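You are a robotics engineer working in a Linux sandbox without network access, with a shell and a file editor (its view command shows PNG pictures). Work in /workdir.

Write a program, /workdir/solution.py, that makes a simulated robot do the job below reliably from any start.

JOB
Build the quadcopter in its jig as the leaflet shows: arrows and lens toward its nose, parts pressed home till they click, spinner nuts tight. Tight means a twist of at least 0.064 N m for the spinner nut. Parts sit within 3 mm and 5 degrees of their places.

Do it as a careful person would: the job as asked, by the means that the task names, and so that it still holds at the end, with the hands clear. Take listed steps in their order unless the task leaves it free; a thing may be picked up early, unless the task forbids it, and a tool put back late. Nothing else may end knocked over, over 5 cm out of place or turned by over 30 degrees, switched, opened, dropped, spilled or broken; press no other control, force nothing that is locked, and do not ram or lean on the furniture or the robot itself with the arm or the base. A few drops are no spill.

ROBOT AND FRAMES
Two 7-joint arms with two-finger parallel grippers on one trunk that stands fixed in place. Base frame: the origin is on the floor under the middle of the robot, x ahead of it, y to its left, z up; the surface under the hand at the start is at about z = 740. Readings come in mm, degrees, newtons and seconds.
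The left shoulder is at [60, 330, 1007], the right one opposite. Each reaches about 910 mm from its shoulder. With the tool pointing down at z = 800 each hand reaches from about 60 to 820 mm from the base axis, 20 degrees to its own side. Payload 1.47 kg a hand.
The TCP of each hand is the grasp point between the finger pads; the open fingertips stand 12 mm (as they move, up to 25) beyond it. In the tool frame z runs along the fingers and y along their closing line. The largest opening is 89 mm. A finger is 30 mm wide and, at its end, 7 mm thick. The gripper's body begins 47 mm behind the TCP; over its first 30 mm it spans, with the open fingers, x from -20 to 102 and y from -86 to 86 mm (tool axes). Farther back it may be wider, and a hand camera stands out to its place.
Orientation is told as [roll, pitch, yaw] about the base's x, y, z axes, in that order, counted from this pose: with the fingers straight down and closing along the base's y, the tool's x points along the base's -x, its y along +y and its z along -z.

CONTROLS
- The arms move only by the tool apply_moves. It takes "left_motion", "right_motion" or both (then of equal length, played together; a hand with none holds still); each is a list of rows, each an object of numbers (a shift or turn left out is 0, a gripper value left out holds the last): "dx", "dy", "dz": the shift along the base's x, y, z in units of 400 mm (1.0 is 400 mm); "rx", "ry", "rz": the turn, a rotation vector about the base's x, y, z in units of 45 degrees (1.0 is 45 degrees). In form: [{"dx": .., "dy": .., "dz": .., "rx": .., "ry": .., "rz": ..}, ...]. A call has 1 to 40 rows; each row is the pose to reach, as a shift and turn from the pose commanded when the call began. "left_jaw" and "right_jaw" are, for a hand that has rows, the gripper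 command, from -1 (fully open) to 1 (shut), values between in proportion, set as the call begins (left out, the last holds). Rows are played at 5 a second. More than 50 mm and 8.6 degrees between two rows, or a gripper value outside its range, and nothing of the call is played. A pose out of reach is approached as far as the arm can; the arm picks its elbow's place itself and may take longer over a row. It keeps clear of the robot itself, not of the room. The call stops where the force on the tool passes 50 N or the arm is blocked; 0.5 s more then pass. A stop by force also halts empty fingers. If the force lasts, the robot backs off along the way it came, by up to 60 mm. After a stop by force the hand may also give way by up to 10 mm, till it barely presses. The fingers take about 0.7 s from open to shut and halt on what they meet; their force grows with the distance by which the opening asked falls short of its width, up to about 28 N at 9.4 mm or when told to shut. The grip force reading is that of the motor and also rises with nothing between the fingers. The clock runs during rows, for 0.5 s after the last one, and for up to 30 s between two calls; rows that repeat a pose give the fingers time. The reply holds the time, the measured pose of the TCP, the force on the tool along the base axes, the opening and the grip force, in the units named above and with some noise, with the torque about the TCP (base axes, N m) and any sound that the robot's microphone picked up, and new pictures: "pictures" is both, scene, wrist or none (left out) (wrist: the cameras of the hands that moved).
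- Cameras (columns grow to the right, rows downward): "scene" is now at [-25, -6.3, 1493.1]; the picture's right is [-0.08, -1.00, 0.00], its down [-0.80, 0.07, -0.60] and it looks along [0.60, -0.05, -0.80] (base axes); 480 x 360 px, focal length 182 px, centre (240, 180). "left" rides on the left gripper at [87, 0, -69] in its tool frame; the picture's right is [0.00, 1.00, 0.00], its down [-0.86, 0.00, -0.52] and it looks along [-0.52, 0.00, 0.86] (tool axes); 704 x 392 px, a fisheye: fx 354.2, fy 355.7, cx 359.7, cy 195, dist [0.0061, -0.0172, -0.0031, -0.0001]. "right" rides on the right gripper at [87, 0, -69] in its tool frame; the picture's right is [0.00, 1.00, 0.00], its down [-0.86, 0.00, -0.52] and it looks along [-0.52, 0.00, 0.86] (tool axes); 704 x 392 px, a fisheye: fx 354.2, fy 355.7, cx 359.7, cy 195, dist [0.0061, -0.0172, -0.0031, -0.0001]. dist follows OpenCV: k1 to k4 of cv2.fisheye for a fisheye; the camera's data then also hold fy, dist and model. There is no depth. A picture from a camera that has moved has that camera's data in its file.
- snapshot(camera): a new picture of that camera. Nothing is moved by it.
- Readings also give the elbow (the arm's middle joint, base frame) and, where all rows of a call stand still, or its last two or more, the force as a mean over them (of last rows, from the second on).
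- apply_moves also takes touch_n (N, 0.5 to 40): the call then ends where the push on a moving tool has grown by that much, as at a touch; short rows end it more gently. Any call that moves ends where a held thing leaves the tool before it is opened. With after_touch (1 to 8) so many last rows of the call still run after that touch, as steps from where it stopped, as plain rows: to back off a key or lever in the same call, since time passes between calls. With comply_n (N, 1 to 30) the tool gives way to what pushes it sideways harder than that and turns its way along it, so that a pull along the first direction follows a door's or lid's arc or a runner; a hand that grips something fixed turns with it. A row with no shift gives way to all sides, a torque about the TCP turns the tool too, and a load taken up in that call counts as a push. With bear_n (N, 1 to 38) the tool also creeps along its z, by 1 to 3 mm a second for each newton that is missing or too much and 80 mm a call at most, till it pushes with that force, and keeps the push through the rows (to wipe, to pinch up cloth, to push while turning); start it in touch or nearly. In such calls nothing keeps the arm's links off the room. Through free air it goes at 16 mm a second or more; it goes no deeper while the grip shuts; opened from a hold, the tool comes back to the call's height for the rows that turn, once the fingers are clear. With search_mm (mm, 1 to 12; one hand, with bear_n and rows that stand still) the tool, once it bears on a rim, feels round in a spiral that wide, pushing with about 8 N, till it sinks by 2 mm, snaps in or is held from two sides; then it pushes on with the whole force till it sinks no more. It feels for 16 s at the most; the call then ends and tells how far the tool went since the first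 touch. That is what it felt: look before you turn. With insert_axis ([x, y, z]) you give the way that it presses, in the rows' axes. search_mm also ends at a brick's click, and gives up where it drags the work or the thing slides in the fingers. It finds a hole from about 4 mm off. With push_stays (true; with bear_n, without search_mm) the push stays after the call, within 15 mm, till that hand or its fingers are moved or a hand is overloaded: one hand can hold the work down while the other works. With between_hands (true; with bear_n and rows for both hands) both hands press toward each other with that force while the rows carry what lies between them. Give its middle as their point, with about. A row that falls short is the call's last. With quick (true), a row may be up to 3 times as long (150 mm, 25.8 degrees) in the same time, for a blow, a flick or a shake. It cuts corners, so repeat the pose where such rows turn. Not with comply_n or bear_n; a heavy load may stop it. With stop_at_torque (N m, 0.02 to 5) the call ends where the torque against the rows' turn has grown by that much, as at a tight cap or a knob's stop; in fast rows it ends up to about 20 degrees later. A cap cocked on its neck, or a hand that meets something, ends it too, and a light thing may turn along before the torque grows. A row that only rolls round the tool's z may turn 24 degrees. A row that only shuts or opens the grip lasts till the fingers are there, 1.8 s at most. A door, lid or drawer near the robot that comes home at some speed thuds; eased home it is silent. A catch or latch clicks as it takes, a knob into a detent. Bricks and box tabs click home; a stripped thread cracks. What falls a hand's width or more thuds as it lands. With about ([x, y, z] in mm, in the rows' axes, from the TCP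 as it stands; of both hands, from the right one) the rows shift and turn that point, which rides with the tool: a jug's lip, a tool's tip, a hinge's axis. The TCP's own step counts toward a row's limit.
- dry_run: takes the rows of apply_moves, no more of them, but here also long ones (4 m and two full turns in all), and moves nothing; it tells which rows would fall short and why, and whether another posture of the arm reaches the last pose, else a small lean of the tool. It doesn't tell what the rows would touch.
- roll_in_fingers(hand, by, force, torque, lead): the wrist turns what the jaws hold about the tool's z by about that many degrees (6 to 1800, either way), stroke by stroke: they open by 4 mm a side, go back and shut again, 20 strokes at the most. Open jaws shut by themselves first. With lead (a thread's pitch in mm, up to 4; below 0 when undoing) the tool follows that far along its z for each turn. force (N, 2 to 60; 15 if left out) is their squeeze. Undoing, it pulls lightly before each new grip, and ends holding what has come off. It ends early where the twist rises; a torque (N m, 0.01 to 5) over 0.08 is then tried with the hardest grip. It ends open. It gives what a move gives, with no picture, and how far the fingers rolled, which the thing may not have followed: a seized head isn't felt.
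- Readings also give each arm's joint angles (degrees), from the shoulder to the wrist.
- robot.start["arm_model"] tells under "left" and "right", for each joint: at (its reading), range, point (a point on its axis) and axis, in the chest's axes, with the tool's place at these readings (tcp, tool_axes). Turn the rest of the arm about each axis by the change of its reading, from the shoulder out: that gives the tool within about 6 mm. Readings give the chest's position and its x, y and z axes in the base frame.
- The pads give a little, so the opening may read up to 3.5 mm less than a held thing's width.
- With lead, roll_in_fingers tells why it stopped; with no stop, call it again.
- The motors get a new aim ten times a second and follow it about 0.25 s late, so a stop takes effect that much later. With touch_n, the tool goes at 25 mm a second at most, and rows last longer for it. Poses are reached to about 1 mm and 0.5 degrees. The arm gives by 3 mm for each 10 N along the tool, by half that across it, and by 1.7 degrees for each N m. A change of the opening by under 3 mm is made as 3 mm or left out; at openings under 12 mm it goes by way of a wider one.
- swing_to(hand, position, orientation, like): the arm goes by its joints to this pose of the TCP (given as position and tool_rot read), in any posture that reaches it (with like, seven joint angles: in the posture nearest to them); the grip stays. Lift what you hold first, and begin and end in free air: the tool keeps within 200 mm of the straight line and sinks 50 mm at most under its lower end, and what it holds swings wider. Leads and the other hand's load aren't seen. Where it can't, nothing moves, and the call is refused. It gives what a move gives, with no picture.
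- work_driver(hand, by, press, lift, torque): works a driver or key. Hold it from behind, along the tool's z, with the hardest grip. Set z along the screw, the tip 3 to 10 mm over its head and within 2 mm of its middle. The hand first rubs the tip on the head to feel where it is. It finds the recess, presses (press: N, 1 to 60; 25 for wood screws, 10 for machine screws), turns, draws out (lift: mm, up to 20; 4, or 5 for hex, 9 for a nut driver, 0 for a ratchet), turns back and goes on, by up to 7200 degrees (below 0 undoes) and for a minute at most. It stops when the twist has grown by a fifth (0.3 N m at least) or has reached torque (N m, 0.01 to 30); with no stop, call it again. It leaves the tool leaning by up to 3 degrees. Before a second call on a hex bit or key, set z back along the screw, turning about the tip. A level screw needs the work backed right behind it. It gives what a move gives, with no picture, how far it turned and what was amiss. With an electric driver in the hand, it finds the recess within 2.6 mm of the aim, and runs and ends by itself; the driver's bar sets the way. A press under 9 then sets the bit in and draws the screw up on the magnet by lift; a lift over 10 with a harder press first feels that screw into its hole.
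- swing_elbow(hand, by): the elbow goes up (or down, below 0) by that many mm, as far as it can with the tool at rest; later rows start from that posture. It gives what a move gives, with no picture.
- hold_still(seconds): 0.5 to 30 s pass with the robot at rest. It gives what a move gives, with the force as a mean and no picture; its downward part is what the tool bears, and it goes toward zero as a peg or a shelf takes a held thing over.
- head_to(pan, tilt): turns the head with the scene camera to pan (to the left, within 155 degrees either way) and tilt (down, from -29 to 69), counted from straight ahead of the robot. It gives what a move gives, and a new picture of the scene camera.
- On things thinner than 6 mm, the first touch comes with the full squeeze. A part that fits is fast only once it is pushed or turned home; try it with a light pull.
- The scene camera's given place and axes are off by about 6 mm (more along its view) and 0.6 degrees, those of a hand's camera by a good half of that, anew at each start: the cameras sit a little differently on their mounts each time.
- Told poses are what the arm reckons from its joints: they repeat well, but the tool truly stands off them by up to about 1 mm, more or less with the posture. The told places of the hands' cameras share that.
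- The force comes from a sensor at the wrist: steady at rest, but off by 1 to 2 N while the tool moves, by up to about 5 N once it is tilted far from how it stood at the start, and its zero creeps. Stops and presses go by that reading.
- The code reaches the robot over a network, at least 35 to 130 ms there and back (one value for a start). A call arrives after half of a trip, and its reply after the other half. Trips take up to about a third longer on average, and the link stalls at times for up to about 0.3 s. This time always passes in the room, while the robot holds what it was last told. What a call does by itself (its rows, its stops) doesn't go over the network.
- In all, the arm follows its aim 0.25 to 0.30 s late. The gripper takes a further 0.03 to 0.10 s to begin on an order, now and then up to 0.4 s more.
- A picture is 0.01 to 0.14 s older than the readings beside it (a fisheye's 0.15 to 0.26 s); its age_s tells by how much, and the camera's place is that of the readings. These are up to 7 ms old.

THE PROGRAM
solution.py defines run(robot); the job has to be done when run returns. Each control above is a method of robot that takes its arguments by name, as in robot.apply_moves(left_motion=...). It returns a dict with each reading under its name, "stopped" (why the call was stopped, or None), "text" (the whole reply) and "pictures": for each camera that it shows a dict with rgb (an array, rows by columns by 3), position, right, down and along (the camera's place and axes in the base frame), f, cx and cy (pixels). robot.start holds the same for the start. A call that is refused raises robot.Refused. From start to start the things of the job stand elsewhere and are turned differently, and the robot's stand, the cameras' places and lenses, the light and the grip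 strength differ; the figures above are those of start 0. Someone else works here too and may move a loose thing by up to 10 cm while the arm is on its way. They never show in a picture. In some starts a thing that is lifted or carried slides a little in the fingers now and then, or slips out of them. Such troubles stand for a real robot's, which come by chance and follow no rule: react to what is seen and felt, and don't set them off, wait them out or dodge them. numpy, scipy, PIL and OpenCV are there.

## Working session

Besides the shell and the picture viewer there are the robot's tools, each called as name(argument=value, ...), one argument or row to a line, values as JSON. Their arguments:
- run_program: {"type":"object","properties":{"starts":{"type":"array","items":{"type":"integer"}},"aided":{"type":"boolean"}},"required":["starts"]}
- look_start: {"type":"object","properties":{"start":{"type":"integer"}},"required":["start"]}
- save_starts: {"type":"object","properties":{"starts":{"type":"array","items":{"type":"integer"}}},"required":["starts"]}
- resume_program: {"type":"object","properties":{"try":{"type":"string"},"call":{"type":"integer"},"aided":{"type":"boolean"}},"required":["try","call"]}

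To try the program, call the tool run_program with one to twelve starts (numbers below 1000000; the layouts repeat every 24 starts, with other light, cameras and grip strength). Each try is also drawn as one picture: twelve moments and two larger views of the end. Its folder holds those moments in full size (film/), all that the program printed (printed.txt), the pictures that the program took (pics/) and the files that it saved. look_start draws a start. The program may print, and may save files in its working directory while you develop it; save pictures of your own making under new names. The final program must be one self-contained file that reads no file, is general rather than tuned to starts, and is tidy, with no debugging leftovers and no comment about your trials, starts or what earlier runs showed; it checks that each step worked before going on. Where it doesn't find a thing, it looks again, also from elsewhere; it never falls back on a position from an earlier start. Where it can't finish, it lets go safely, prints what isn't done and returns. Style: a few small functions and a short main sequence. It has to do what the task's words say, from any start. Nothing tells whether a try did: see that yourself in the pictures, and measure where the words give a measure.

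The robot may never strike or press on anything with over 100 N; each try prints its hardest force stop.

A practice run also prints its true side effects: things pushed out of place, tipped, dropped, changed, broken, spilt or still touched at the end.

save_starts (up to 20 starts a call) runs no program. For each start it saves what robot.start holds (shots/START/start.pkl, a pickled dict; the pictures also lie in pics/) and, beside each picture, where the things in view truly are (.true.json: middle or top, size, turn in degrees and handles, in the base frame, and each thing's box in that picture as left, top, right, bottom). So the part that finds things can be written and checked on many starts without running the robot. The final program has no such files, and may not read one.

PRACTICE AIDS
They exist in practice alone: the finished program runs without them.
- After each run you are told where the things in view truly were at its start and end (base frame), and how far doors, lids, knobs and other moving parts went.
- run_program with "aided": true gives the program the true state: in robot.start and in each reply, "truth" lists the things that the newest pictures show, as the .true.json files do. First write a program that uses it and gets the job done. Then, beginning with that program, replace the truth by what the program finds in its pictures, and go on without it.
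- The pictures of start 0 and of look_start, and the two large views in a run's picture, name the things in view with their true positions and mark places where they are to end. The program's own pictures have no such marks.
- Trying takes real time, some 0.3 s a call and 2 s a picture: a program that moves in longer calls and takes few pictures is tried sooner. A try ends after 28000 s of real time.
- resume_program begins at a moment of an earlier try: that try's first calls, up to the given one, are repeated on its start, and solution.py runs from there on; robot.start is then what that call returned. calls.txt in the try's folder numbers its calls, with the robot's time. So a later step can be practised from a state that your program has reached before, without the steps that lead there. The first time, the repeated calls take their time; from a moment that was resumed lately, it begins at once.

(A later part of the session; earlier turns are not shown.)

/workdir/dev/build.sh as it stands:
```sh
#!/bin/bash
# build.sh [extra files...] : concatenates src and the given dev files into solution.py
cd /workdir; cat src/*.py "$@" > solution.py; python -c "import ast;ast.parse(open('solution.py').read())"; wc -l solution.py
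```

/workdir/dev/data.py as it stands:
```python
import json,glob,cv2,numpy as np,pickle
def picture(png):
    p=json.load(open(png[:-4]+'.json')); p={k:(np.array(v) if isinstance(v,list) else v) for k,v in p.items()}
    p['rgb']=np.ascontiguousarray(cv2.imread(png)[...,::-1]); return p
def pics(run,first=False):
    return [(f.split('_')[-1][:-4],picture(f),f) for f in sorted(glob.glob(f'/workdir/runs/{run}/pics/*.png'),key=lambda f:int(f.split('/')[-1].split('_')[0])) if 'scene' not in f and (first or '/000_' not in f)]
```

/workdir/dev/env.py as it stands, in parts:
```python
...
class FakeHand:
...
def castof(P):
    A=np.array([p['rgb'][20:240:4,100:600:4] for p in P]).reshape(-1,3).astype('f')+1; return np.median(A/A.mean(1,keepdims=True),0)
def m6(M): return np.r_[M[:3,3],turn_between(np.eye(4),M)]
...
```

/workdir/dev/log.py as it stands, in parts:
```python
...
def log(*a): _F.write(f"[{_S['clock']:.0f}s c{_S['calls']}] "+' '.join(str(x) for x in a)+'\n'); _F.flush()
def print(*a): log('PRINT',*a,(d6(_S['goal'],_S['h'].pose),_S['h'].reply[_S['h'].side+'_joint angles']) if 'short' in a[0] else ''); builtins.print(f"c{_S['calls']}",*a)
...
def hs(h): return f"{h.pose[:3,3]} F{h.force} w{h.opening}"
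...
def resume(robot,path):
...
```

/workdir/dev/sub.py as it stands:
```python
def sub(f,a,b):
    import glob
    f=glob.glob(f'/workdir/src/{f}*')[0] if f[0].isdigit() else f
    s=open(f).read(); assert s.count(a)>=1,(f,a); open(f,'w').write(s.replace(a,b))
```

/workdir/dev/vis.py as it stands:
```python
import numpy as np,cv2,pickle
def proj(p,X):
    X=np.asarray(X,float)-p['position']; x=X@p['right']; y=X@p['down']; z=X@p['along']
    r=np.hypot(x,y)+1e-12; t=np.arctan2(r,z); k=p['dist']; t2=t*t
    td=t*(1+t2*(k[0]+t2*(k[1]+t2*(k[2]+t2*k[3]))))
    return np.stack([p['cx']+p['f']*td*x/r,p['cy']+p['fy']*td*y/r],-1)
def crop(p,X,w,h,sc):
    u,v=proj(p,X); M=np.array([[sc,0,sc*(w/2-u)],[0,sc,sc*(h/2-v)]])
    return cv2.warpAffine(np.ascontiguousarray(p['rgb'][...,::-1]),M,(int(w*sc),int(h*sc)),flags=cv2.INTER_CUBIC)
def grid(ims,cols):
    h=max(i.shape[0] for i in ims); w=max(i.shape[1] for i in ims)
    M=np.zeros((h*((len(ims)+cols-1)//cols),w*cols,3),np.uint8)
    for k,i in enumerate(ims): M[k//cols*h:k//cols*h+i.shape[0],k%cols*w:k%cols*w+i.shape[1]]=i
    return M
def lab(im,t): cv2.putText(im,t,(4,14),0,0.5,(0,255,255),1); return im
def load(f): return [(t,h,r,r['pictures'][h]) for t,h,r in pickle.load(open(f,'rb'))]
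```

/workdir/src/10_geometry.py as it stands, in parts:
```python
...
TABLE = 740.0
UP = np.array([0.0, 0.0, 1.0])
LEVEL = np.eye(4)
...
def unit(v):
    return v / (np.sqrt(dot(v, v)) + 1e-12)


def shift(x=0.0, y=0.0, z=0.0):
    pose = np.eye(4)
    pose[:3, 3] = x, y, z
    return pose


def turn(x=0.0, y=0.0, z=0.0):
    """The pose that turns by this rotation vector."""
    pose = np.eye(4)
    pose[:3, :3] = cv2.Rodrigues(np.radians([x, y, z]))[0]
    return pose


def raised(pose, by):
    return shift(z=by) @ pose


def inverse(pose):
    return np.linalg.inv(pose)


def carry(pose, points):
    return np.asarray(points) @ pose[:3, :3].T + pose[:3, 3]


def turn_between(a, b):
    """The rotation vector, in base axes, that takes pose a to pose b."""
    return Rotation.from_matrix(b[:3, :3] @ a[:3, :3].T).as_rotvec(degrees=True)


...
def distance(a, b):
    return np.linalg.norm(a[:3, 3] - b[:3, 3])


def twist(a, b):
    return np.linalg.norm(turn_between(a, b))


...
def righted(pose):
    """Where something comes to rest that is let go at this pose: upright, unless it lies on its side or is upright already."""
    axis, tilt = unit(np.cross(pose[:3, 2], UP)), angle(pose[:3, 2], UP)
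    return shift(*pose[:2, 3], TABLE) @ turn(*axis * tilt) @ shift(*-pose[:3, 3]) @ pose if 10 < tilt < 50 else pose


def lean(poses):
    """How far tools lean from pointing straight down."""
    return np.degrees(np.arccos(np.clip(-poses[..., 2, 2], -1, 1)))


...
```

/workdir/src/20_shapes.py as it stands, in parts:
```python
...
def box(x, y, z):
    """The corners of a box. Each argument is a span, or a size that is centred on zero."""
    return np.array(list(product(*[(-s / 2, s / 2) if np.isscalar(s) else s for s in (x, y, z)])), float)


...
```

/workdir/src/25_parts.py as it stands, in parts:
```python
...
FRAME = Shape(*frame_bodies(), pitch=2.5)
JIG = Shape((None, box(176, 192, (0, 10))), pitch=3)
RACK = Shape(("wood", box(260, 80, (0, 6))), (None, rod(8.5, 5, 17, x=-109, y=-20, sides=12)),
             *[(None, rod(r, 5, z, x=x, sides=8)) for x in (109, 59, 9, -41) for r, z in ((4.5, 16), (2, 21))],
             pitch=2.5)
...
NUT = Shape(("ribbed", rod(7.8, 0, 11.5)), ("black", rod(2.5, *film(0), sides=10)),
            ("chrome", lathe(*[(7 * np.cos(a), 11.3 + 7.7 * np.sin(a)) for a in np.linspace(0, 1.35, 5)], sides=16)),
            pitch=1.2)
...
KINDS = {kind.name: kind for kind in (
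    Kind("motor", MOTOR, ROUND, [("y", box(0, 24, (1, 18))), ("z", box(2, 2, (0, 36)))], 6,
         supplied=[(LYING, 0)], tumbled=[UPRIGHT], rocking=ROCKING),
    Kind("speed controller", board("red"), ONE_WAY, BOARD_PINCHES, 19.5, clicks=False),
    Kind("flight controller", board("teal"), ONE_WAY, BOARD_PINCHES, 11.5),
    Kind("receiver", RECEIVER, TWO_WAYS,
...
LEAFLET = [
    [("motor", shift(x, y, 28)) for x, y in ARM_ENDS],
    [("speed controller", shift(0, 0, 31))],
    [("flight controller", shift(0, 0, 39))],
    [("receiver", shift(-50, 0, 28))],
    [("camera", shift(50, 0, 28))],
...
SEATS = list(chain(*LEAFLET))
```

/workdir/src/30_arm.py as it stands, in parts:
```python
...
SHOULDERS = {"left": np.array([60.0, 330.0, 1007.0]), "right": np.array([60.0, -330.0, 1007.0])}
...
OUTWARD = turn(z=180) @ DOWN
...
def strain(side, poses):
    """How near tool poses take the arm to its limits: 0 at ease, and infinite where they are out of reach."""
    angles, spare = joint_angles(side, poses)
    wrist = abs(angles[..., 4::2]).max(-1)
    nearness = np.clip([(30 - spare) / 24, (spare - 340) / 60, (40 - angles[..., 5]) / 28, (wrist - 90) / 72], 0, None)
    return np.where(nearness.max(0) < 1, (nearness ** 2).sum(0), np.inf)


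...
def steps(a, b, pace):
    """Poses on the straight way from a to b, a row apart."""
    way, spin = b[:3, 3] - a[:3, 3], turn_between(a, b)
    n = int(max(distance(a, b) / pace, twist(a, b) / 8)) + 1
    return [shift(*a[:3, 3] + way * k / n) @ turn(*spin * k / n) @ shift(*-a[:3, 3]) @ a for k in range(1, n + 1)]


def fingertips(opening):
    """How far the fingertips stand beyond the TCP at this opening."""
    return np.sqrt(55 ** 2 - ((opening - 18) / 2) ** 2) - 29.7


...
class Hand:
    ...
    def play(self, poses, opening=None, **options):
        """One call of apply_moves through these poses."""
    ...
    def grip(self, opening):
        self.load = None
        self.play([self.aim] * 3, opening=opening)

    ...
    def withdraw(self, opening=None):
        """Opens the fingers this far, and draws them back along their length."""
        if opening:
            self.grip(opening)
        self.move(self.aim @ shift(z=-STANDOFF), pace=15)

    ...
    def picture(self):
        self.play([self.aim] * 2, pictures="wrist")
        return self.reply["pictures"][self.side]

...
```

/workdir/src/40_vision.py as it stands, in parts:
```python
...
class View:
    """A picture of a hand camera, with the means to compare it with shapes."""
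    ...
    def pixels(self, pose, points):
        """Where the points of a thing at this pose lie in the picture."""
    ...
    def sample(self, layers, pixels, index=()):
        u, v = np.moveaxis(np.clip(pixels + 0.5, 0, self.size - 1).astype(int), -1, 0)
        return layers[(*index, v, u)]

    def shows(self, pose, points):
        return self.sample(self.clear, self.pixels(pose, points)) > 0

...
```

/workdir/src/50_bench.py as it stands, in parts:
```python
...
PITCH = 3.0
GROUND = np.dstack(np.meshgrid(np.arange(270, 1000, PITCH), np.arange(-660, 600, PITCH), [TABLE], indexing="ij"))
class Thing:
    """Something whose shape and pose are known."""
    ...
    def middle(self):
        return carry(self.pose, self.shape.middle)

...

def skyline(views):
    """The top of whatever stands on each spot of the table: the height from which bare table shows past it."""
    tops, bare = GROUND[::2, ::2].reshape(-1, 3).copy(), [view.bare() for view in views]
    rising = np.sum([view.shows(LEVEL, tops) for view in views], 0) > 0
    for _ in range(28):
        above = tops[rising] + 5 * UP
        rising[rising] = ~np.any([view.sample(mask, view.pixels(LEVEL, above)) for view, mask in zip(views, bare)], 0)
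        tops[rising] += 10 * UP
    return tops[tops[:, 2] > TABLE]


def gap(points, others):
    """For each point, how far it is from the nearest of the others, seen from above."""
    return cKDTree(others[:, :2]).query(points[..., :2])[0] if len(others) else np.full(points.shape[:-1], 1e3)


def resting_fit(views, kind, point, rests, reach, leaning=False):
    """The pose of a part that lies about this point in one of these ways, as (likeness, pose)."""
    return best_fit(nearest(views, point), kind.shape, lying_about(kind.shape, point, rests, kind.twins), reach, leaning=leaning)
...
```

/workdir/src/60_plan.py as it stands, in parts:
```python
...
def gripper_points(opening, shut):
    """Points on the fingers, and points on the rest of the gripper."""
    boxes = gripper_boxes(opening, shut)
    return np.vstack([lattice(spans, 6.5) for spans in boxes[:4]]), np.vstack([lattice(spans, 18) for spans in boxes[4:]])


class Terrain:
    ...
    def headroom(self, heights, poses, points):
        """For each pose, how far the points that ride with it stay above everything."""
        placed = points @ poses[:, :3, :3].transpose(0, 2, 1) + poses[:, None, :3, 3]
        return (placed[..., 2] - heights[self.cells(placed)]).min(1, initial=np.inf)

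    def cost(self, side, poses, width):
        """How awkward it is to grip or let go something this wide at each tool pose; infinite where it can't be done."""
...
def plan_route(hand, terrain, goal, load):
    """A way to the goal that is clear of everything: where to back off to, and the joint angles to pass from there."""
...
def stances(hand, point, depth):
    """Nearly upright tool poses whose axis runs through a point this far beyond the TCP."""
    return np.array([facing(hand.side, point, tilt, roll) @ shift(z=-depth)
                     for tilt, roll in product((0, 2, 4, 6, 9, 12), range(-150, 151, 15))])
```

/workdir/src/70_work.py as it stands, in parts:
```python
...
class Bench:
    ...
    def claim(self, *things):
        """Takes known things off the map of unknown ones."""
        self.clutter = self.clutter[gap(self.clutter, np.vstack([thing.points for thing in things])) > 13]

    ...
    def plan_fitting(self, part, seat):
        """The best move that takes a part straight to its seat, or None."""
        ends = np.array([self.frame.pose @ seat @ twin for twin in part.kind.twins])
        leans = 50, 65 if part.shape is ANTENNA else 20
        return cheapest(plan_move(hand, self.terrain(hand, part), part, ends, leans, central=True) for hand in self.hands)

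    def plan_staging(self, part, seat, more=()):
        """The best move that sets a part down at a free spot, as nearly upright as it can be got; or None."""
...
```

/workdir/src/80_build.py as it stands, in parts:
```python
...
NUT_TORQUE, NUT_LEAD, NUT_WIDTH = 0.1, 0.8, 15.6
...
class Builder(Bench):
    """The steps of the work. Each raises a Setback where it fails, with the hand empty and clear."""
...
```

```bash
cd /workdir; python - <<'E'
exec(open('dev/sub.py').read())
sub('50',"for view in views], 0) > 0\n    for _ in range(28)","for view in views], 0) > 1\n    for _ in range(28)")
E
cat > dev/u7.py <<'E'
exec(open('/workdir/dev/env.py').read())
ims=[]
for n in map(int,sys.argv[1:]):
    P=pics(f'016_start{n}'); fr,M=pickle.load(open(f'dev/cal_{n}.pkl','rb')); H={s:FakeHand(s,M[s]) for s in('left','right')}
    for s,h in H.items(): h.cast=castof([p for t,p,f in P if t==s]).astype('f')
    V=[View(H[s],p,89) for s,p,f in P]
    sky=skyline(V); pickle.dump(sky,open(f'/workdir/dev/sky_{n}.pkl','wb'))
    im=np.zeros((130,215),np.uint8)
    im[((1000-sky[:,0])/6).astype(int),((600-sky[:,1])/6).astype(int)]=np.clip((sky[:,2]-TABLE)*2,0,255)
    im=cv2.resize(cv2.applyColorMap(im,cv2.COLORMAP_TURBO),None,fx=1.5,fy=1.5,interpolation=cv2.INTER_NEAREST)
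    ims.append(lab(im,f'{n}'))
cv2.imwrite('/workdir/v/a.png',grid(ims,4))
E
cat > dev/u4.py <<'E'
exec(open('/workdir/dev/env.py').read())
def world(n):
    b=Builder.__new__(Builder); b.hands=[FakeHand(s) for s in SHOULDERS]
    for h in b.hands: h.home=shift(*SHOULDERS[h.side])@shift(290)@OUTWARD; h.aim=h.pose=h.home
    fr,rk,sky,parts=pickle.load(open(f'dev/world_{n}.pkl','rb')); sky=pickle.load(open(f'dev/sky_{n}.pkl','rb'))
    b.parts=[Thing(KINDS[k].shape,p,KINDS[k]) for k,p in parts]; b.frame=Thing(FRAME,fr); b.fixtures=[b.frame,Thing(JIG,fr),Thing(RACK,rk if abs(m6(inverse(fr)@rk)[1]-205)<8 else fr@shift(-4,205))]; b.clutter=sky; b.claim(*b.fixtures,*b.parts)
    area = np.vstack([thing.middle + box(200, 200, 0) for thing in b.parts]); b.bounds=np.vstack([area, b.frame.middle + box(500, 1140, 0)])
    return b
def desc(m,p):
    return f"{m.hand.side[0]}{lean(m.start@m.grip):.0f}>{lean(m.end@m.grip):.0f}c{m.cost:.1f}"
if __name__=='__main__':
  for n in map(int,sys.argv[1:]):
    b=world(n); t0=time.time(); line=f'{n}:'
    for part in b.parts:
        last = max(k for k, (name, _) in enumerate(SEATS) if name == part.kind.name)
        earlier = [Thing(KINDS[name].shape, b.frame.pose @ seat) for name, seat in SEATS[:last]]
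        if gap(part.middle, b.frame.points) < 110 and not b.plan_staging(part, LEVEL, earlier):
            m=b.plan_staging(part,LEVEL); line+=f' early {part.kind.name[:3]} {m is not None}'
            if m: part.pose=righted(m.end)
    for step in LEAFLET:
        free=list(step)
        while free:
            pairs = [(part, k) for part in b.parts for k, (name, _) in enumerate(free) if part.seat is None and part.kind.name == name]
            if not pairs: break
            part, k = min(pairs, key=lambda pair: distance(pair[0].pose, b.frame.pose @ free[pair[1]][1]) - 100 * pair[0].middle[2])
            seat = free.pop(k)[1]; line+=f' {part.kind.name[:3]}:'
            for k in range(3):
                m=b.plan_fitting(part,seat); fit=m is not None
                m=m or b.plan_staging(part,seat)
                if m is None: line+=f'NONE{part.middle.round()}'; break
                line+=(desc(m,part) if m.cost>2.5 else '')+('.' if fit else f'/{np.degrees(np.arccos(m.end[2,2])):.0f}')
                try:
                    h=m.hand; h.opening=m.width+9; h.aim=h.home; plan_route(h,b.terrain(h),m.start@m.grip@shift(z=-50),np.zeros((0,3)))
                    h.opening=m.width; h.aim=raised(m.start@m.grip,25); plan_route(h,b.terrain(h,part),raised(m.end@m.grip,part.kind.entry+12),carry(inverse(m.grip),part.shape.surface[::4]))
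                except Setback: line+='NOROUTE'
                part.pose=righted(m.end)
                if fit: break
            else: line+='STUCK'
            part.seat=seat; part.pose=b.frame.pose@seat
            if part.shape is NUT:
                ch=[]
                for hand in b.hands:
                    poses, terrain = stances(hand, carry(part.pose,6.5*UP), fingertips(NUT_WIDTH) - 4), b.terrain(hand, part)
                    costs = np.mean([terrain.cost(hand.side, poses @ turn(z=roll), NUT_WIDTH) for roll in range(-90,91,30)], 0) + (lean(poses) / 4) ** 2
                    ch.append((costs.min(),lean(poses[costs.argmin()]).round()))
                line+='T%.1f,%d'%min(ch)
    print(line,round(time.time()-t0),flush=True)
E
rm -f v/a.png; time python dev/u7.py 0 1 2 3 4 5 6 7 8 9 10 11; (python dev/u4.py 0 1 2 3 4 5 > /tmp/a1 2>&1 & python dev/u4.py 6 7 8 9 10 11 >/tmp/a2 2>&1; wait); cat /tmp/a1 /tmp/a2
```

```text
0: early ant False mot:r30>60c3.4/0. mot:/90r14>66c7.2/14. mot:r40>20c5.2/90l10>66c3.2/14. mot:r50>40c3.8/0. spe:. fli:r15>15c3.7/0. rec:. cam:. dec:. puc:. ant:NONE[ 541. -125.  747.] bat:. pin:/90l0>43c3.2/47. gre:r5>5c2.8/0. pin:/0. gre:. nut:/90l60>16c4.3/14.T0.4,0 nut:r60>16c3.9/14.Tinf,0 nut:/90l60>16c4.3/14.T0.4,0 nut:r10>66c4.0/14.T9.4,12 19
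1: mot:r10>68c3.6/22. mot:r50>40c3.8/0. mot:r50>40c3.4/0. mot:r10>68c3.9/22. spe:. fli:. rec:/0r5>5c2.6. cam:. dec:. puc:. ant:. bat:. pin:/0. gre:r10>10c4.2/90r0>43c3.2/47. gre:. pin:r5>5c3.2/0l10>10c2.5. nut:r60>16c4.1/14.T0.4,0 nut:/90/90r10>66c7.4/14STUCKTinf,0 nut:r60>16c4.6/14.T0.4,0 nut:/90l60>16c3.9/14.Tinf,0 15
2: mot:/14. mot:r0>68c3.3/22. mot:r20>68c3.9/22. mot:/90r14>66c5.8/14. spe:. fli:. rec:r10>10c4.4. cam:r20>20c6.6. dec:. puc:. ant:r37>50c5.6. bat:. gre:r10>10c2.5. pin:/0. pin:/0r20>20c4.5.NOROUTE gre:NONE[ 580. -293.  749.] nut:r20>20c3.1/90r10>66c6.9/14.Tinf,0 nut:r10>66c3.5/14.T0.4,0 nut:r30>30c3.7/90r60>16c4.1/14.Tinf,0 nut:r60>16c3.4/14.T0.4,0 15
3: early nut False early nut True mot:r50>40c3.9/0. mot:r30>60c3.7/0. mot:r30>60c4.3/0. mot:r10>68c5.0/22. spe:l5>5c2.6. fli:l15>15c2.6/0. rec:/0l5>5c2.5. cam:. dec:. puc:. ant:. bat:. pin:r3>43c4.4/47. gre:l3>43c4.0/47. pin:/0. gre:. nut:NONE[514. 106. 748.]T0.4,0 nut:/90/90/90STUCKT0.4,0 nut:/90l60>16c3.8/14.Tinf,0 nut:r10>66c3.9/14.Tinf,0 18
4: mot:r14>66c3.3/14. mot:r50>40c4.7/0. mot:r30>60c3.6/0. mot:NONE[ 869. -390.  752.] spe:l5>5c2.7. fli:. rec:l5>5c2.8. cam:. dec:. puc:. ant:. bat:. gre:. pin:/0. pin:. gre:. nut:l60>16c4.2/14.T0.4,0 nut:r60>16c3.7/14.Tinf,0 nut:/90r10>66c6.9/14.T0.4,0 nut:r60>16c3.4/14.Tinf,0 11
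5: mot:r30>60c3.7/0. mot:r50>40c3.1/0. mot:r30>60c3.5/0. mot:r0>68c3.3/22. spe:r15>15c4.8. fli:NONE[898. 170. 744.] rec:. cam:. dec:. puc:. ant:r28>60c4.5. bat:. pin:. gre:. pin:/0. gre:. nut:/90/90/90STUCKTinf,0 nut:r10>66c3.7/14.T0.4,0 nut:r60>16c4.8/14.T5.5,9 nut:r60>16c4.0/14.T0.4,0 11
6: early cam False mot:/90r40>36c5.4/14. mot:/90r41>36c5.5/14NOROUTE. mot:r14>66c4.1/14. mot:r20>56c2.9/14. spe:. fli:. rec:. cam:NONE[757. 158. 750.] dec:. puc:. ant:. bat:. gre:. pin:/0. gre:/0. pin:l20>20c4.9. nut:/90l60>16c4.0/14.T5.5,9 nut:r60>16c3.8/14.T0.4,0 nut:/90l60>16c4.2/14.T0.4,0 nut:r60>16c4.3/14.Tinf,0 19
7: early rec True mot:r30>60c6.0/0. mot:r14>66c3.3/14. mot:r30>60c3.8/0. mot:r20>56c2.7/14. spe:. fli:. rec:. cam:. dec:. puc:r20>20c5.0. ant:r28>60c2.7. bat:/0. pin:/0. gre:NONE[ 567. -102.  750.] pin:/0. gre:r13>15c4.4. nut:l10>66c3.4/14.T0.4,0 nut:l10>66c3.5/14.T0.4,0 nut:r10>66c3.7/14.T10.4,12 nut:r10>66c5.4/14.Tinf,0 15
8: early mot False mot:NONE[790. -47. 752.] mot:r50>40c3.4/0. mot:r41>36c3.5/14. mot:r10>68c5.1/22. spe:. fli:l5>5c3.0. rec:l15>15c4.7/0l5>5c2.8. cam:. dec:. puc:. ant:r12>6c3.3/86. bat:. pin:/0. gre:NONE[ 591. -186.  748.] pin:/0. gre:r4>5c2.6. nut:/90r60>16c4.3/14.T0.4,0 nut:l10>66c3.5/14.T0.4,0 nut:r10>66c3.8/14.Tinf,0 nut:r20>20c3.3/90l60>16c4.2/14.Tinf,0 16
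9: mot:l40>36c2.5/14. mot:r10>66c3.1/14. mot:r30>60c3.8/0. mot:r20>68c4.0/22. spe:. fli:l15>15c4.3/0. rec:NONE[784. 322. 749.] cam:. dec:. puc:. ant:/86l28>60c4.6. bat:. gre:r21>20c4.0. pin:. pin:/0. gre:NONE[ 521. -179.  751.] nut:/90l60>16c4.0/14.T0.4,0 nut:r10>66c3.5/14.T9.4,12 nut:r10>66c4.2/14.T0.4,0 nut:r65>11c4.9/14.Tinf,0 12
10: early nut False mot:l41>36c4.1/14. mot:r50>40c4.0/0. mot:r61>30c4.7/0. mot:r20>56c2.7/14. spe:. fli:. rec:l20>20c4.9. cam:. dec:. puc:. ant:r28>60c5.1. bat:. pin:. gre:. pin:/0. gre:. nut:/90l60>16c3.7/14.T9.4,12 nut:NONE[748. 115. 748.]Tinf,0 nut:r10>66c3.6/14.T0.4,0 nut:r10>66c4.1/14.T0.4,0 12
11: early ant True early cam True mot:r30>60c3.4/0. mot:r30>10c3.2/90r41>36c3.7/14. mot:r10>66c3.5/14. mot:r30>60c5.4/0. spe:. fli:. rec:l10>10c2.6/0/0/0STUCK cam:. dec:. puc:. ant:. bat:. gre:. pin:/90r0>43c3.2/47. pin:/0. gre:NONE[ 551. -191.  747.] nut:/90r60>16c3.9/14.T0.4,0 nut:r10>66c3.3/14.T0.4,0 nut:r60>16c3.9/14.Tinf,0 nut:r10>66c3.9/14.Tinf,0 16
real	0m11.274s
user	0m11.154s
sys	0m0.108s
```

```bash
cd /workdir; python - <<'E'
exec(open('/workdir/dev/env.py').read())
from scipy.optimize import least_squares
P=pics('016_start1'); fr,M=pickle.load(open(f'dev/cal_1.pkl','rb')); H={s:FakeHand(s,M[s]) for s in('left','right')}
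V=[View(H[s],p,89) for s,p,f in P]
S=picture('shots/1/pics/000_scene.png')
def sp(X):
    d=X-S['position']; return np.array([S['cx']+S['f']*(d@S['right'])/(d@S['along']),S['cy']+S['f']*(d@S['down'])/(d@S['along'])])
def C(q,side,t): return carry(shift(q[0],q[1],TABLE)@turn(z=q[2])@turn(y=q[5]),[0,side*q[3]/2,t*q[4]])
def line(v,q,side,px):
    pts=v.pixels(LEVEL,np.array([C(q,side,t) for t in np.linspace(0,1,600)])); return [np.linalg.norm(pts-px,axis=1).min()]
def res(q):
    return np.concatenate([V[1].pixels(LEVEL,C(q,1,0))-(528,143),V[2].pixels(LEVEL,C(q,1,0))-(287,165),V[2].pixels(LEVEL,C(q,-1,0))-(593,60),V[5].pixels(LEVEL,C(q,-1,0))-(316,132),
      line(V[1],q,1,(512,0)),line(V[2],q,1,(192,0)),line(V[5],q,-1,(319,0)),line(V[2],q,-1,(604,0)),.5*(sp(C(q,1,1))-(188.9,79.8)),.5*(sp(C(q,-1,1))-(274.8,76.4))])
r=least_squares(res,[830,0,0,430,300,25],diff_step=1e-2); print(r.x,r.fun,m6(fr))
E
```

```text
[833.37 -67.95   0.96 443.88 404.39  63.5 ] [-12.16   2.18 -12.19   7.62   1.81  -0.44   8.69  -2.66  16.62   8.35   0.49  18.96   1.02   0.43  -4.37   0.08] [667.33 -30.7  740.01   0.01   0.   179.79]
```

```bash
cd /workdir; cat > dev/u8.py <<'E'
exec(open('/workdir/dev/env.py').read())
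from scipy.optimize import least_squares
P=pics('016_start1'); fr,M=pickle.load(open(f'dev/cal_1.pkl','rb')); H={s:FakeHand(s,M[s]) for s in('left','right')}
V=[View(H[s],p,89) for s,p,f in P]
S=picture('shots/1/pics/000_scene.png')
def sp(X):
    d=X-S['position']; return np.array([S['cx']+S['f']*(d@S['right'])/(d@S['along']),S['cy']+S['f']*(d@S['down'])/(d@S['along'])])
def C(q,side,t): return carry(shift(q[0],q[1],TABLE+q[6])@turn(z=q[2])@turn(y=q[5]),[0,side*q[3]/2,t*q[4]])
def line(v,q,side,px):
    pts=v.pixels(LEVEL,np.array([C(q,side,t) for t in np.linspace(0,1,60)])); k=min(58,np.linalg.norm(pts-px,axis=1).argmin()); d=unit(pts[k+1]-pts[k]); e=px-pts[k]; return [d[0]*e[1]-d[1]*e[0]]
def res(q):
    return np.concatenate([V[1].pixels(LEVEL,C(q,1,0))-(528,143),V[2].pixels(LEVEL,C(q,1,0))-(287,165),V[2].pixels(LEVEL,C(q,-1,0))-(593,60),V[5].pixels(LEVEL,C(q,-1,0))-(316,132),
      line(V[1],q,1,(512,0)),line(V[2],q,1,(192,0)),line(V[5],q,-1,(319,0)),line(V[2],q,-1,(604,0)),.5*(sp(C(q,1,1))-(188.9,79.8)),.5*(sp(C(q,-1,1))-(274.8,76.4))])
r=least_squares(res,[830,-30,1,430,300,25,1.]); print(r.x,r.fun,m6(fr))
E
python dev/u8.py
```

```text
[831.76 -67.18   1.05 442.76 421.15  69.11  14.1 ] [ -7.07   2.35 -14.84   8.61   7.22  -2.62   6.05  -3.89 -15.24  -9.12   1.08  16.77   1.29   0.6   -5.13   0.28] [667.33 -30.7  740.01   0.01   0.   179.79]
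```

```bash
cd /workdir; sed -i 's/(512,0)/(570,0)/' dev/u8.py; python dev/u8.py
```

```text
[833.84 -73.03   0.45 431.51 330.66  41.49   1.94] [-3.17  0.25 -3.96  1.74  2.53  0.31  7.5  -1.54 -1.3  -4.08  6.52  0.76  0.6   0.18 -0.99 -0.19] [667.33 -30.7  740.01   0.01   0.   179.79]
```

```bash
cd /workdir; python - <<'E'
exec(open('dev/sub.py').read())
s=open('src/50_bench.py').read()
a=s.index('def skyline'); b=s.index('def gap(')
s=s[:a]+'''def skyline(views):
    """The top of whatever stands on each spot of the table: the height from which bare table shows past it."""
    tops, bare = GROUND[::2, ::2].copy(), [view.bare() for view in views]
    rising = np.sum([view.shows(LEVEL, tops) for view in views], 0) > 1
    hidden = ~rising
    for _ in range(28):
        above = tops[rising] + 5 * UP
        rising[rising] = ~np.any([view.sample(mask, view.pixels(LEVEL, above)) for view, mask in zip(views, bare)], 0)
        tops[rising] += 10 * UP
    # What hides the table all the way to its far end is a leaflet, and leans back from its foot.
    x, _, z = np.moveaxis(tops, 2, 0)
    run = np.logical_and.accumulate(((z > TABLE) | hidden)[::-1]).sum(0)
    depth = x - x.max() + 2 * PITCH * ndimage.median_filter(run, 21)
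    z[depth > 0] = np.minimum(z, TABLE + 10 + 1.3 * depth)[depth > 0]
    return tops[z > TABLE]


'''+s[b:]
open('src/50_bench.py','w').write(s)
sub('70',"for thing in things])) > 13]","for thing in things])) > 22]")
E
rm -f v/a.png; python dev/u7.py 0 1 2 3 4 5 6 7 8 9 10 11; (python dev/u4.py 0 1 2 3 4 5 > /tmp/a1 2>&1 & python dev/u4.py 6 7 8 9 10 11 >/tmp/a2 2>&1; wait); cat /tmp/a1 /tmp/a2 | python -c "
import sys,re
for l in sys.stdin: print(l[:3],re.findall(r'early \w+ \w+|\w+:\S*(?:NONE\[.*?\]|STUCK|NOROUTE|/90/90|c[5-9]\S*)|Tinf|T[1-9]\S*',l))"
```

```text
0:  ['early ant False', 'mot:r40>20c5.2/90l10>66c3.2/14.', 'ant:NONE[ 541. -125.  747.]', 'Tinf', 'T9.4,12']
1:  ['nut:/90/90r10>66c7.4/14STUCK', 'Tinf', 'Tinf']
2:  ['mot:/90r14>66c5.8/14.', 'cam:r20>20c6.6.', 'ant:r37>50c5.6.', 'pin:/0r20>20c4.5.NOROUTE', 'nut:r20>20c3.1/90r10>66c6.9/14.Tinf,0', 'T9.4,12']
3:  ['early nut False', 'early nut True', 'mot:r10>68c5.0/22.', 'nut:NONE[514. 106. 748.]', 'nut:/90/90/90STUCK', 'T5.5,9', 'Tinf']
4:  ['mot:r30>20c2.9/90r14>66c6.8/14.', 'Tinf', 'nut:/90r10>66c6.9/14.T0.4,0', 'T5.5,9']
5:  ['fli:NONE[898. 170. 744.]', 'nut:/90/90/90STUCK', 'Tinf', 'T5.5,9']
6:  ['mot:/90r41>36c5.5/14NOROUTE', 'T5.5,9', 'Tinf']
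7:  ['mot:r30>60c5.8/0.', 'T10.4,12', 'nut:r10>66c5.4/14.Tinf,0']
8:  ['mot:/90r41>36c5.5/14.', 'mot:r10>68c5.1/22.', 'gre:NONE[ 591. -186.  748.]', 'Tinf', 'Tinf']
9:  ['rec:NONE[784. 322. 749.]', 'T9.4,12', 'Tinf']
10: ['early nut True', 'ant:r28>60c5.1.', 'T9.4,12', 'nut:/90/90/90STUCK', 'Tinf']
11: ['mot:r30>60c5.0/0.', 'gre:NONE[ 551. -191.  747.]', 'Tinf', 'Tinf']
```

```bash
cd /workdir; python - <<'E'
import sys; __name__='x'
exec(open('/workdir/dev/u4.py').read())
for n in (0,1):
    b=world(n); b.parts=[]
    for name,seat in SEATS:
        p=Thing(KINDS[name].shape,b.frame.pose@seat,KINDS[name]); b.parts.append(p)
    for part in b.parts[-4:]:
      for hand in b.hands:
        poses, T = stances(hand, carry(part.pose,6.5*UP), fingertips(NUT_WIDTH) - 4), b.terrain(hand, part)
        P=poses[:21]; fin,body=gripper_points(NUT_WIDTH+5,NUT_WIDTH+3)
        s=strain(hand.side,P); s2=strain(hand.side,P@shift(z=-50)); hb=T.headroom(T.wide,P,body); hf=T.headroom(T.narrow,P,fin)
        print(n,part.middle.round(),hand.side[0],''.join('S' if np.isinf(a) else 's' if np.isinf(a2) else 'B' if c<6 else 'F' if d<.45 else '.' for a,a2,c,d in zip(s,s2,hb,hf)))
E
```

```text
0 [ 549. -105.  809.] l .....................
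0 [ 549. -105.  809.] r .....................
0 [549.  43. 809.] l .....................
0 [549.  43. 809.] r .....................
0 [ 681. -105.  809.] l SSSSSSSSSSSSSSSSSSSSS
0 [ 681. -105.  809.] r ........BBB.........B
0 [681.  43. 809.] l BB.........BBB.......
0 [681.  43. 809.] r SSSSSSSSSSSSSSSSSSSSS
1 [ 599. -104.  809.] l .....................
1 [ 599. -104.  809.] r .....................
1 [599.  44. 809.] l .....................
1 [599.  44. 809.] r .....................
1 [ 731. -104.  809.] l SSSSSSSSSSSSSSSSSSSSS
1 [ 731. -104.  809.] r sssssssssssssssssssss
1 [731.  44. 809.] l SSSSSSSSSSSSSSSSSSSSS
1 [731.  44. 809.] r SSSSSSSSSSSSSSSSSSSSS
```

View /workdir/v/a.png

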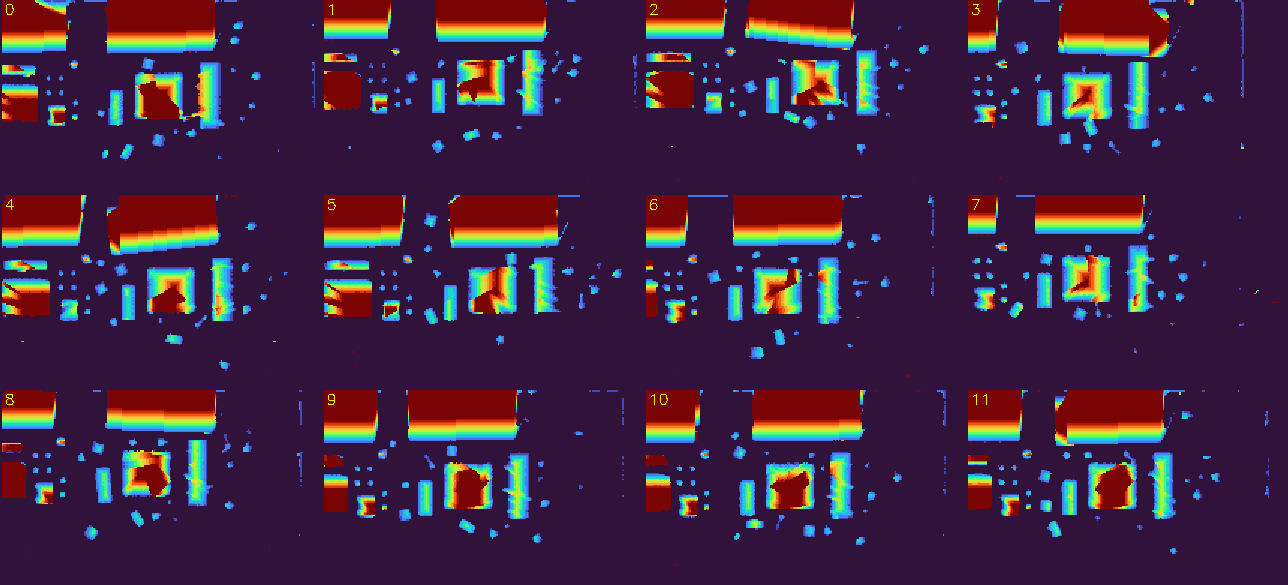

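```bash
cd /workdir; python - <<'E'
exec(open('dev/sub.py').read())
sub('50',"    z[depth > 0] = np.minimum(z, TABLE + 10 + 1.3 * depth)[depth > 0]\n","    z[depth > -30] = np.minimum(z, TABLE + 1.3 * np.maximum(depth, 0) + 15)[depth > -30]\n")
E
python dev/u7.py 0 1 2 3 4 5 6 7 8 9 10 11; grep -A12 "SCREW" runs/036_start1/log.txt | cut -c1-200; grep -B6 -A1 SCREW runs/036_start0/log.txt | cut -c1-160; tail -22 runs/036_start0/calls.txt | cut -c1-150;  (python dev/u4.py 0 1 2 3 4 5 > /tmp/a1 2>&1 & python dev/u4.py 6 7 8 9 10 11 >/tmp/a2 2>&1; wait); cat > dev/u4f.py <<'E'
import sys,re
for l in sys.stdin: print(l[:3],*re.findall(r'early \w+ \w+|\w+:\S*(?:NONE\[.*?\]|STUCK|NOROUTE|/90/90|c[6-9]\S*)|Tinf|T[1-9]\S*',l))
E
cat /tmp/a1 /tmp/a2 | python dev/u4f.py
```

```text
[582s c295] SCREW call 293
[612s c296]   roll [729.1  45.4 826.5] F[ 0.  -0.5  0.5] w24.4 [22.8, 59.0, 0.9, 51.8, -1.5, 63.3, 0.6] [0.08, 0.0, 0.01] : 360.0 strokes: 4
[639s c297]   roll [729.3  44.4 826.3] F[-0.5 -0.4  0.5] w24.1 [22.8, 60.1, 1.1, 49.7, -1.7, 64.9, 0.7] [0.05, -0.06, 0.01] : 360.0 strokes: 4
[667s c298]   roll [729.3  45.  825.6] F[-0.5 -0.7  0.5] w24.1 [22.6, 60.0, 1.2, 50.0, -1.6, 64.6, 0.5] [0.1, -0.05, 0.02] : 360.0 strokes: 4
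[694s c299]   roll [728.8  45.1 825.1] F[-0.4 -0.7  0.5] w24.1 [22.8, 59.9, 1.0, 50.2, -1.8, 64.6, 0.6] [0.1, -0.05, 0.0] : 360.0 strokes: 4
[706s c300]   STOP left the twist at the wrist rose to the torque asked for [728.8  45.1 825.2] [-0.4 -0.8  0.7] 24.1
[706s c300]   roll [728.8  45.1 825.2] F[-0.4 -0.8  0.7] w24.1 [21.9, 60.0, 2.7, 50.0, -3.0, 64.7, -7.8] [0.12, -0.04, 0.01] : 2.0 strokes: 2 stopped: the twist at the wrist rose to the torque asked f
[706s c300]   withdraw; from aim [ 1.1  1.  -2.3]
[715s c307] PRINT Not fitted: 3 x motor, 1 x speed controller, 1 x flight controller, 1 x receiver, 1 x camera, 1 x deck, 1 x puck, 1 x antenna, 1 x battery, 1 x pink propeller, 2 x green propeller, 3
[715s c307] END real 484 cpu 125 pics 49
[663s c327]   in hand [-0.2 -1.1 -0.  -0.   0.1 -0. ] 0.34 rival 0.40 [679.8  43.2 826.3] truth[682.  43. 828.] yaw104.0 tilt0
[663s c327]   frame [-0.9  0.1  0.1  0.   0.  -0.2]
[669s c332]   feel True [681.6  44.4 830.3] F[0.2 0.4 0.6] w15.1
[689s c334]   press ([12], np.float64(-0.4)) {'search_mm': 4} False (12, np.float64(8.0)) [681.   46.  827.8] F[ 0.  -0.6  0.3] w15.1
[689s c334]   withdraw; from aim [-0.7  1.5 -6.4]
[697s c339]   frame [-0.7  0.6  0.1 -0.   0.   0.2]
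[707s c347] SCREW call 345
[734s c348]   roll [681.3  44.6 828.8] F[ 0.   0.5 -0.3] w24.4 [23.2, 52.3, 2.5, 61.8, -2.3, 66.0, 0.7] [-0.09, 0.0, -0.01] : 360.0 strokes: 4
334 692.3 s apply_moves
335 693.6 s apply_moves
336 696.4 s swing_to
337 697.4 s apply_moves
338 699.2 s apply_moves
339 700.2 s apply_moves
340 701.3 s apply_moves
341 702.3 s apply_moves
342 703.7 s apply_moves
343 704.8 s apply_moves
344 705.8 s apply_moves
345 706.9 s apply_moves
346 734.2 s roll_in_fingers
347 761.5 s roll_in_fingers
348 781.2 s roll_in_fingers
349 782.6 s apply_moves
350 783.8 s apply_moves
351 784.7 s apply_moves
352 786.4 s swing_to
353 788.1 s swing_to
354 789.5 s swing_to
355 791.8 s swing_to
0:  early ant False ant:NONE[ 541. -125.  747.] Tinf T9.4,12
1:  nut:/90/90r10>66c7.4/14STUCK Tinf Tinf
2:  cam:r20>20c6.6. pin:/0r20>20c4.5.NOROUTE nut:r20>20c3.1/90r10>66c6.9/14.Tinf,0 T9.4,12
3:  early nut False early nut True nut:NONE[514. 106. 748.] nut:/90/90/90STUCK T5.5,9 Tinf
4:  mot:r30>20c2.9/90r14>66c6.8/14. Tinf nut:/90r10>66c6.9/14.T0.4,0 T5.5,9
5:  fli:NONE[898. 170. 744.] nut:/90/90/90STUCK Tinf T5.5,9
6:  mot:/90r41>36c5.5/14NOROUTE T5.5,9 Tinf
7:  T10.4,12 Tinf
8:  gre:NONE[ 591. -186.  748.] Tinf Tinf
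9:  rec:NONE[784. 322. 749.] T9.4,12 Tinf
10: early nut True T9.4,12 nut:/90/90/90STUCK Tinf
11: gre:NONE[ 551. -191.  747.] Tinf Tinf
```

```bash
cd /workdir; cat > dev/y2.py <<'E'

def run(robot):
    b=resume(robot,RESUME); h=b.hands[0]; tool=h.pose; np.set_printoptions(precision=2)
    def nut():
        h.picture(); log('   nut',[(t['centre'],t['yaw'],t['tilt']) for t in h.reply['truth'] if 'nut' in t['name'] and abs(t['centre'][0]-tool[0,3])<20 and t['centre'][2]>790])
    nut(); hard=0
    for k in range(26):
        at=raised(tool,-min(0.2*k,2.5)); a=at@turn(z=-45)
        h.play([h.aim]*2+steps(h.aim,a,5)[2::3]+[a],opening=24)
        h.play([a]*3+[at@turn(z=r) for r in range(-30,46,15)],opening=0,stop_at_torque=0.1)
        log(k,hs(h),h.reply['left_moment'],round(twist(a,h.pose)),h.stopped)
        hard=hard+1 if h.stopped else 0
        if k%4==3 or hard: nut()
        if hard>2: break
    h.withdraw(24); nut()
E
python - <<'P' > /tmp/res.py
import base64
d=open('/workdir/runs/036_start0/state_314.pkl','rb').read()
print("import base64\nRESUME='state_345.pkl'\nopen(RESUME,'wb').write(base64.b64decode(%r))"%(base64.b64encode(d)))
P
dev/build.sh dev/log.py /tmp/res.py dev/y2.py
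```

```text
1724 solution.py
```

resume_program(
  try="036_start0",
  call=345,
  aided=true,
)

```text
start 0: the program ran to its end; ended at 804 s after 46 calls; force stops 0; side effects: none; picture: runs/037_start0/film.png
truly, at the start (base frame, mm): green propeller middle [517.0, -252.0, 750.0], turned -115.0 degrees; pink propeller middle [714.0, -222.0, 753.0], turned -64.0 degrees; green propeller middle [579.0, -229.0, 750.0], turned -105.0 degrees; pink propeller middle [644.0, -223.0, 750.0], turned -101.0 degrees; speed controller middle [437.0, -31.0, 744.0], turned -105.0 degrees; brushless motor middle [891.0, -339.0, 752.0], turned 12.0 degrees; spinner nut middle [523.0, -365.0, 748.0], turned -16.0 degrees; brushless motor middle [463.0, -156.0, 752.0], turned 15.0 degrees; spinner nut middle [368.0, -271.0, 748.0], turned 131.0 degrees; brushless motor middle [693.0, -411.0, 752.0], turned 0.0 degrees; spinner nut middle [716.0, -329.0, 748.0], turned -146.0 degrees; brushless motor middle [833.0, -324.0, 752.0], turned 7.0 degrees; spinner nut middle [472.0, -100.0, 748.0], turned 7.0 degrees; flight controller middle [743.0, 12.0, 744.0], turned -14.0 degrees; nose camera middle [380.0, 184.0, 750.0], turned 96.0 degrees; radio receiver middle [544.0, 201.0, 749.0], turned -25.0 degrees
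truly, at the end (base frame, mm): green propeller middle [517.0, -252.0, 750.0], turned -115.0 degrees; pink propeller middle [681.0, 44.0, 792.0], turned -41.0 degrees; green propeller middle [579.0, -229.0, 750.0], turned -105.0 degrees; pink propeller middle [644.0, -223.0, 750.0], turned -101.0 degrees; speed controller middle [437.0, -31.0, 744.0], turned -105.0 degrees; spinner nut middle [523.0, -365.0, 748.0], turned -16.0 degrees; brushless motor middle [681.0, 44.0, 786.0], turned 96.0 degrees; spinner nut middle [368.0, -271.0, 748.0], turned 131.0 degrees; brushless motor middle [693.0, -411.0, 752.0], turned 0.0 degrees; spinner nut middle [716.0, -329.0, 748.0], turned -146.0 degrees; brushless motor middle [833.0, -324.0, 752.0], turned 7.0 degrees; spinner nut middle [681.0, 44.0, 806.0], turned 111.0 degrees; flight controller middle [743.0, 12.0, 744.0], turned -14.0 degrees; nose camera middle [380.0, 184.0, 750.0], turned 96.0 degrees; radio receiver middle [544.0, 201.0, 749.0], turned -25.0 degrees; top deck middle [566.0, 140.0, 755.0], turned -90.0 degrees
```

```bash
cd /workdir; grep -v STOP runs/037_start0/log.txt | cut -c1-130
```

```text
[708s c348]    nut [([681.0, 44.0, 809.0], 101.0, 0)]
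[712s c350] 0 [680.2  44.6 827.5] F[ 1.6  1.5 -0.4] w15.1 [0.01, 0.01, 0.0] 90 None
[717s c352] 1 [680.4  44.1 827.7] F[2.8 0.4 0.8] w15.1 [-0.03, -0.01, 0.01] 90 None
[722s c354] 2 [680.3  44.7 827.2] F[1.6 2.2 0.8] w15.1 [-0.02, 0.02, 0.02] 90 None
[727s c356] 3 [680.2  44.7 826.8] F[0.  2.1 0. ] w15.1 [-0.02, 0.0, -0.01] 90 None
[728s c357]    nut [([681.0, 44.0, 808.0], 99.0, 0)]
[733s c359] 4 [680.2  44.3 826.9] F[ 2.3  0.6 -0.2] w15.1 [-0.03, 0.0, -0.01] 90 None
[738s c361] 5 [680.2  44.5 826.9] F[-0.4  2.8  1.8] w15.1 [0.01, 0.01, 0.01] 90 None
[743s c363] 6 [680.3  44.3 826.2] F[ 0.7  2.3 -0.6] w15.1 [-0.05, 0.01, -0.02] 90 None
[748s c365] 7 [680.3  44.2 826.5] F[2.9 0.9 0.9] w15.1 [-0.09, -0.12, 0.01] 90 None
[749s c366]    nut [([681.0, 44.0, 807.0], 97.0, 0)]
[754s c368] 8 [680.4  44.4 826. ] F[ 2.4  1.9 -0.2] w15.1 [-0.08, 0.02, -0.01] 90 None
[759s c370] 9 [680.2  44.5 825.9] F[1.1 2.1 1.8] w15.1 [0.03, -0.09, 0.0] 90 None
[764s c372] 10 [680.5  44.2 825.7] F[0.2 1.7 0.8] w15.1 [-0.04, -0.06, -0.02] 90 None
[769s c374] 11 [680.3  44.7 825.6] F[-0.9  3.   2.1] w15.1 [-0.07, -0.02, 0.01] 90 None
[770s c375]    nut [([681.0, 44.0, 807.0], 95.0, 0)]
[775s c377] 12 [680.5  44.2 825.5] F[-0.8  3.3  2. ] w15.1 [-0.1, -0.02, 0.0] 90 None
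[780s c379] 13 [680.1  44.2 825.1] F[2.2 2.  1. ] w15.1 [-0.1, 0.04, -0.01] 90 None
[784s c381] 14 [680.4  44.3 825.4] F[2.6 1.4 1.3] w15.1 [-0.1, 0.03, 0.01] 90 None
[790s c383] 15 [680.4  44.1 825.1] F[ 1.2  0.7 -0.1] w15.1 [-0.02, -0.03, -0.09] 86 stopped in row 9 (left hand): the torque grew 
[791s c384]    nut [([681.0, 44.0, 806.0], 101.0, 0)]
[795s c386] 16 [679.4  43.6 825.8] F[ 0.   1.2 -0.7] w15.6 [-0.09, -0.03, -0.07] 0 stopped in row 5 (left hand): the torque grew b
[796s c387]    nut [([681.0, 44.0, 806.0], 111.0, 0)]
[799s c389] 17 [679.6  43.6 824.9] F[-0.6  0.9  0. ] w15.6 [-0.08, 0.03, -0.09] 5 stopped in row 5 (left hand): the torque grew by
[800s c390]    nut [([681.0, 44.0, 806.0], 111.0, 0)]
[800s c390]   withdraw; from aim [0. 0. 0.]
[804s c393]    nut [([681.0, 44.0, 806.0], 111.0, 0)]
```

```bash
cd /workdir; cat > dev/y2.py <<'E'

def run(robot):
    b=resume(robot,RESUME); h=b.hands[0]; tool=h.pose; np.set_printoptions(precision=2)
    def nut(tag=''):
        h.picture(); T=[t for t in h.reply['truth'] if abs(t['centre'][0]-tool[0,3])<5 and t['centre'][2]>770]
        log(tag,round(turn_between(tool,h.pose)[2]),h.opening,h.reply['left_moment'][2],[(t['name'][-3:],t['yaw']) for t in T]); return T
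    log(nut()[-1])
    for k in range(16):
        at=raised(tool,-min(0.2*k,2.5)); a=at@turn(z=-45)
        h.play([h.aim]*2+steps(h.aim,a,5)[2::3]+[a],opening=24)
        h.play([a]*3+[at@turn(z=r) for r in range(-30,46 if k<15 else 1,15)],opening=0,stop_at_torque=0.1)
    for r in range(10,70,6):
        h.play([at@turn(z=r)]*2); nut(f'r{r}')
    h.play([h.aim]*5,opening=24); nut('opened')
    h.play([h.aim@turn(z=-20),h.aim@turn(z=-40),h.aim@turn(z=-60)]); nut('back')
    h.play([h.aim]*5,opening=0); nut('shut')
    for r in range(4):
        h.play([h.aim@turn(z=5)]*2); nut('on')
    h.play([h.aim]*5,opening=24); nut('opened')
E
dev/build.sh dev/log.py /tmp/res.py dev/y2.py
```

```text
1728 solution.py
```

resume_program(
  try="036_start0",
  call=345,
  aided=true,
)

```text
start 0: the program ran to its end; ended at 827 s after 69 calls; force stops 0; side effects: none; picture: runs/038_start0/film.png
truly, at the start (base frame, mm): green propeller middle [517.0, -252.0, 750.0], turned -115.0 degrees; pink propeller middle [714.0, -222.0, 753.0], turned -64.0 degrees; green propeller middle [579.0, -229.0, 750.0], turned -105.0 degrees; pink propeller middle [644.0, -223.0, 750.0], turned -101.0 degrees; speed controller middle [437.0, -31.0, 744.0], turned -105.0 degrees; brushless motor middle [891.0, -339.0, 752.0], turned 12.0 degrees; spinner nut middle [523.0, -365.0, 748.0], turned -16.0 degrees; brushless motor middle [463.0, -156.0, 752.0], turned 15.0 degrees; spinner nut middle [368.0, -271.0, 748.0], turned 131.0 degrees; brushless motor middle [693.0, -411.0, 752.0], turned 0.0 degrees; spinner nut middle [716.0, -329.0, 748.0], turned -146.0 degrees; brushless motor middle [833.0, -324.0, 752.0], turned 7.0 degrees; spinner nut middle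 [472.0, -100.0, 748.0], turned 7.0 degrees; flight controller middle [743.0, 12.0, 744.0], turned -14.0 degrees; nose camera middle [380.0, 184.0, 750.0], turned 96.0 degrees; radio receiver middle [544.0, 201.0, 749.0], turned -25.0 degrees
truly, at the end (base frame, mm): green propeller middle [517.0, -252.0, 750.0], turned -115.0 degrees; pink propeller middle [680.0, 44.0, 792.0], turned -41.0 degrees; green propeller middle [579.0, -229.0, 750.0], turned -105.0 degrees; pink propeller middle [644.0, -223.0, 750.0], turned -101.0 degrees; speed controller middle [437.0, -31.0, 744.0], turned -105.0 degrees; spinner nut middle [523.0, -365.0, 748.0], turned -16.0 degrees; brushless motor middle [681.0, 44.0, 786.0], turned 96.0 degrees; spinner nut middle [368.0, -271.0, 748.0], turned 131.0 degrees; spinner nut middle [681.0, 44.0, 806.0], turned 101.0 degrees; flight controller middle [743.0, 12.0, 744.0], turned -14.0 degrees; nose camera middle [380.0, 184.0, 750.0], turned 96.0 degrees; radio receiver middle [544.0, 201.0, 749.0], turned -25.0 degrees; top deck middle [566.0, 140.0, 755.0], turned -90.0 degrees; drone battery middle [392.0, 97.0, 751.0], turned -118.0 degrees; navigation puck middle [573.0, -402.0, 748.0], turned -46.0 degrees; video antenna middle [532.0, -157.0, 747.0], turned 1.0 degrees
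```

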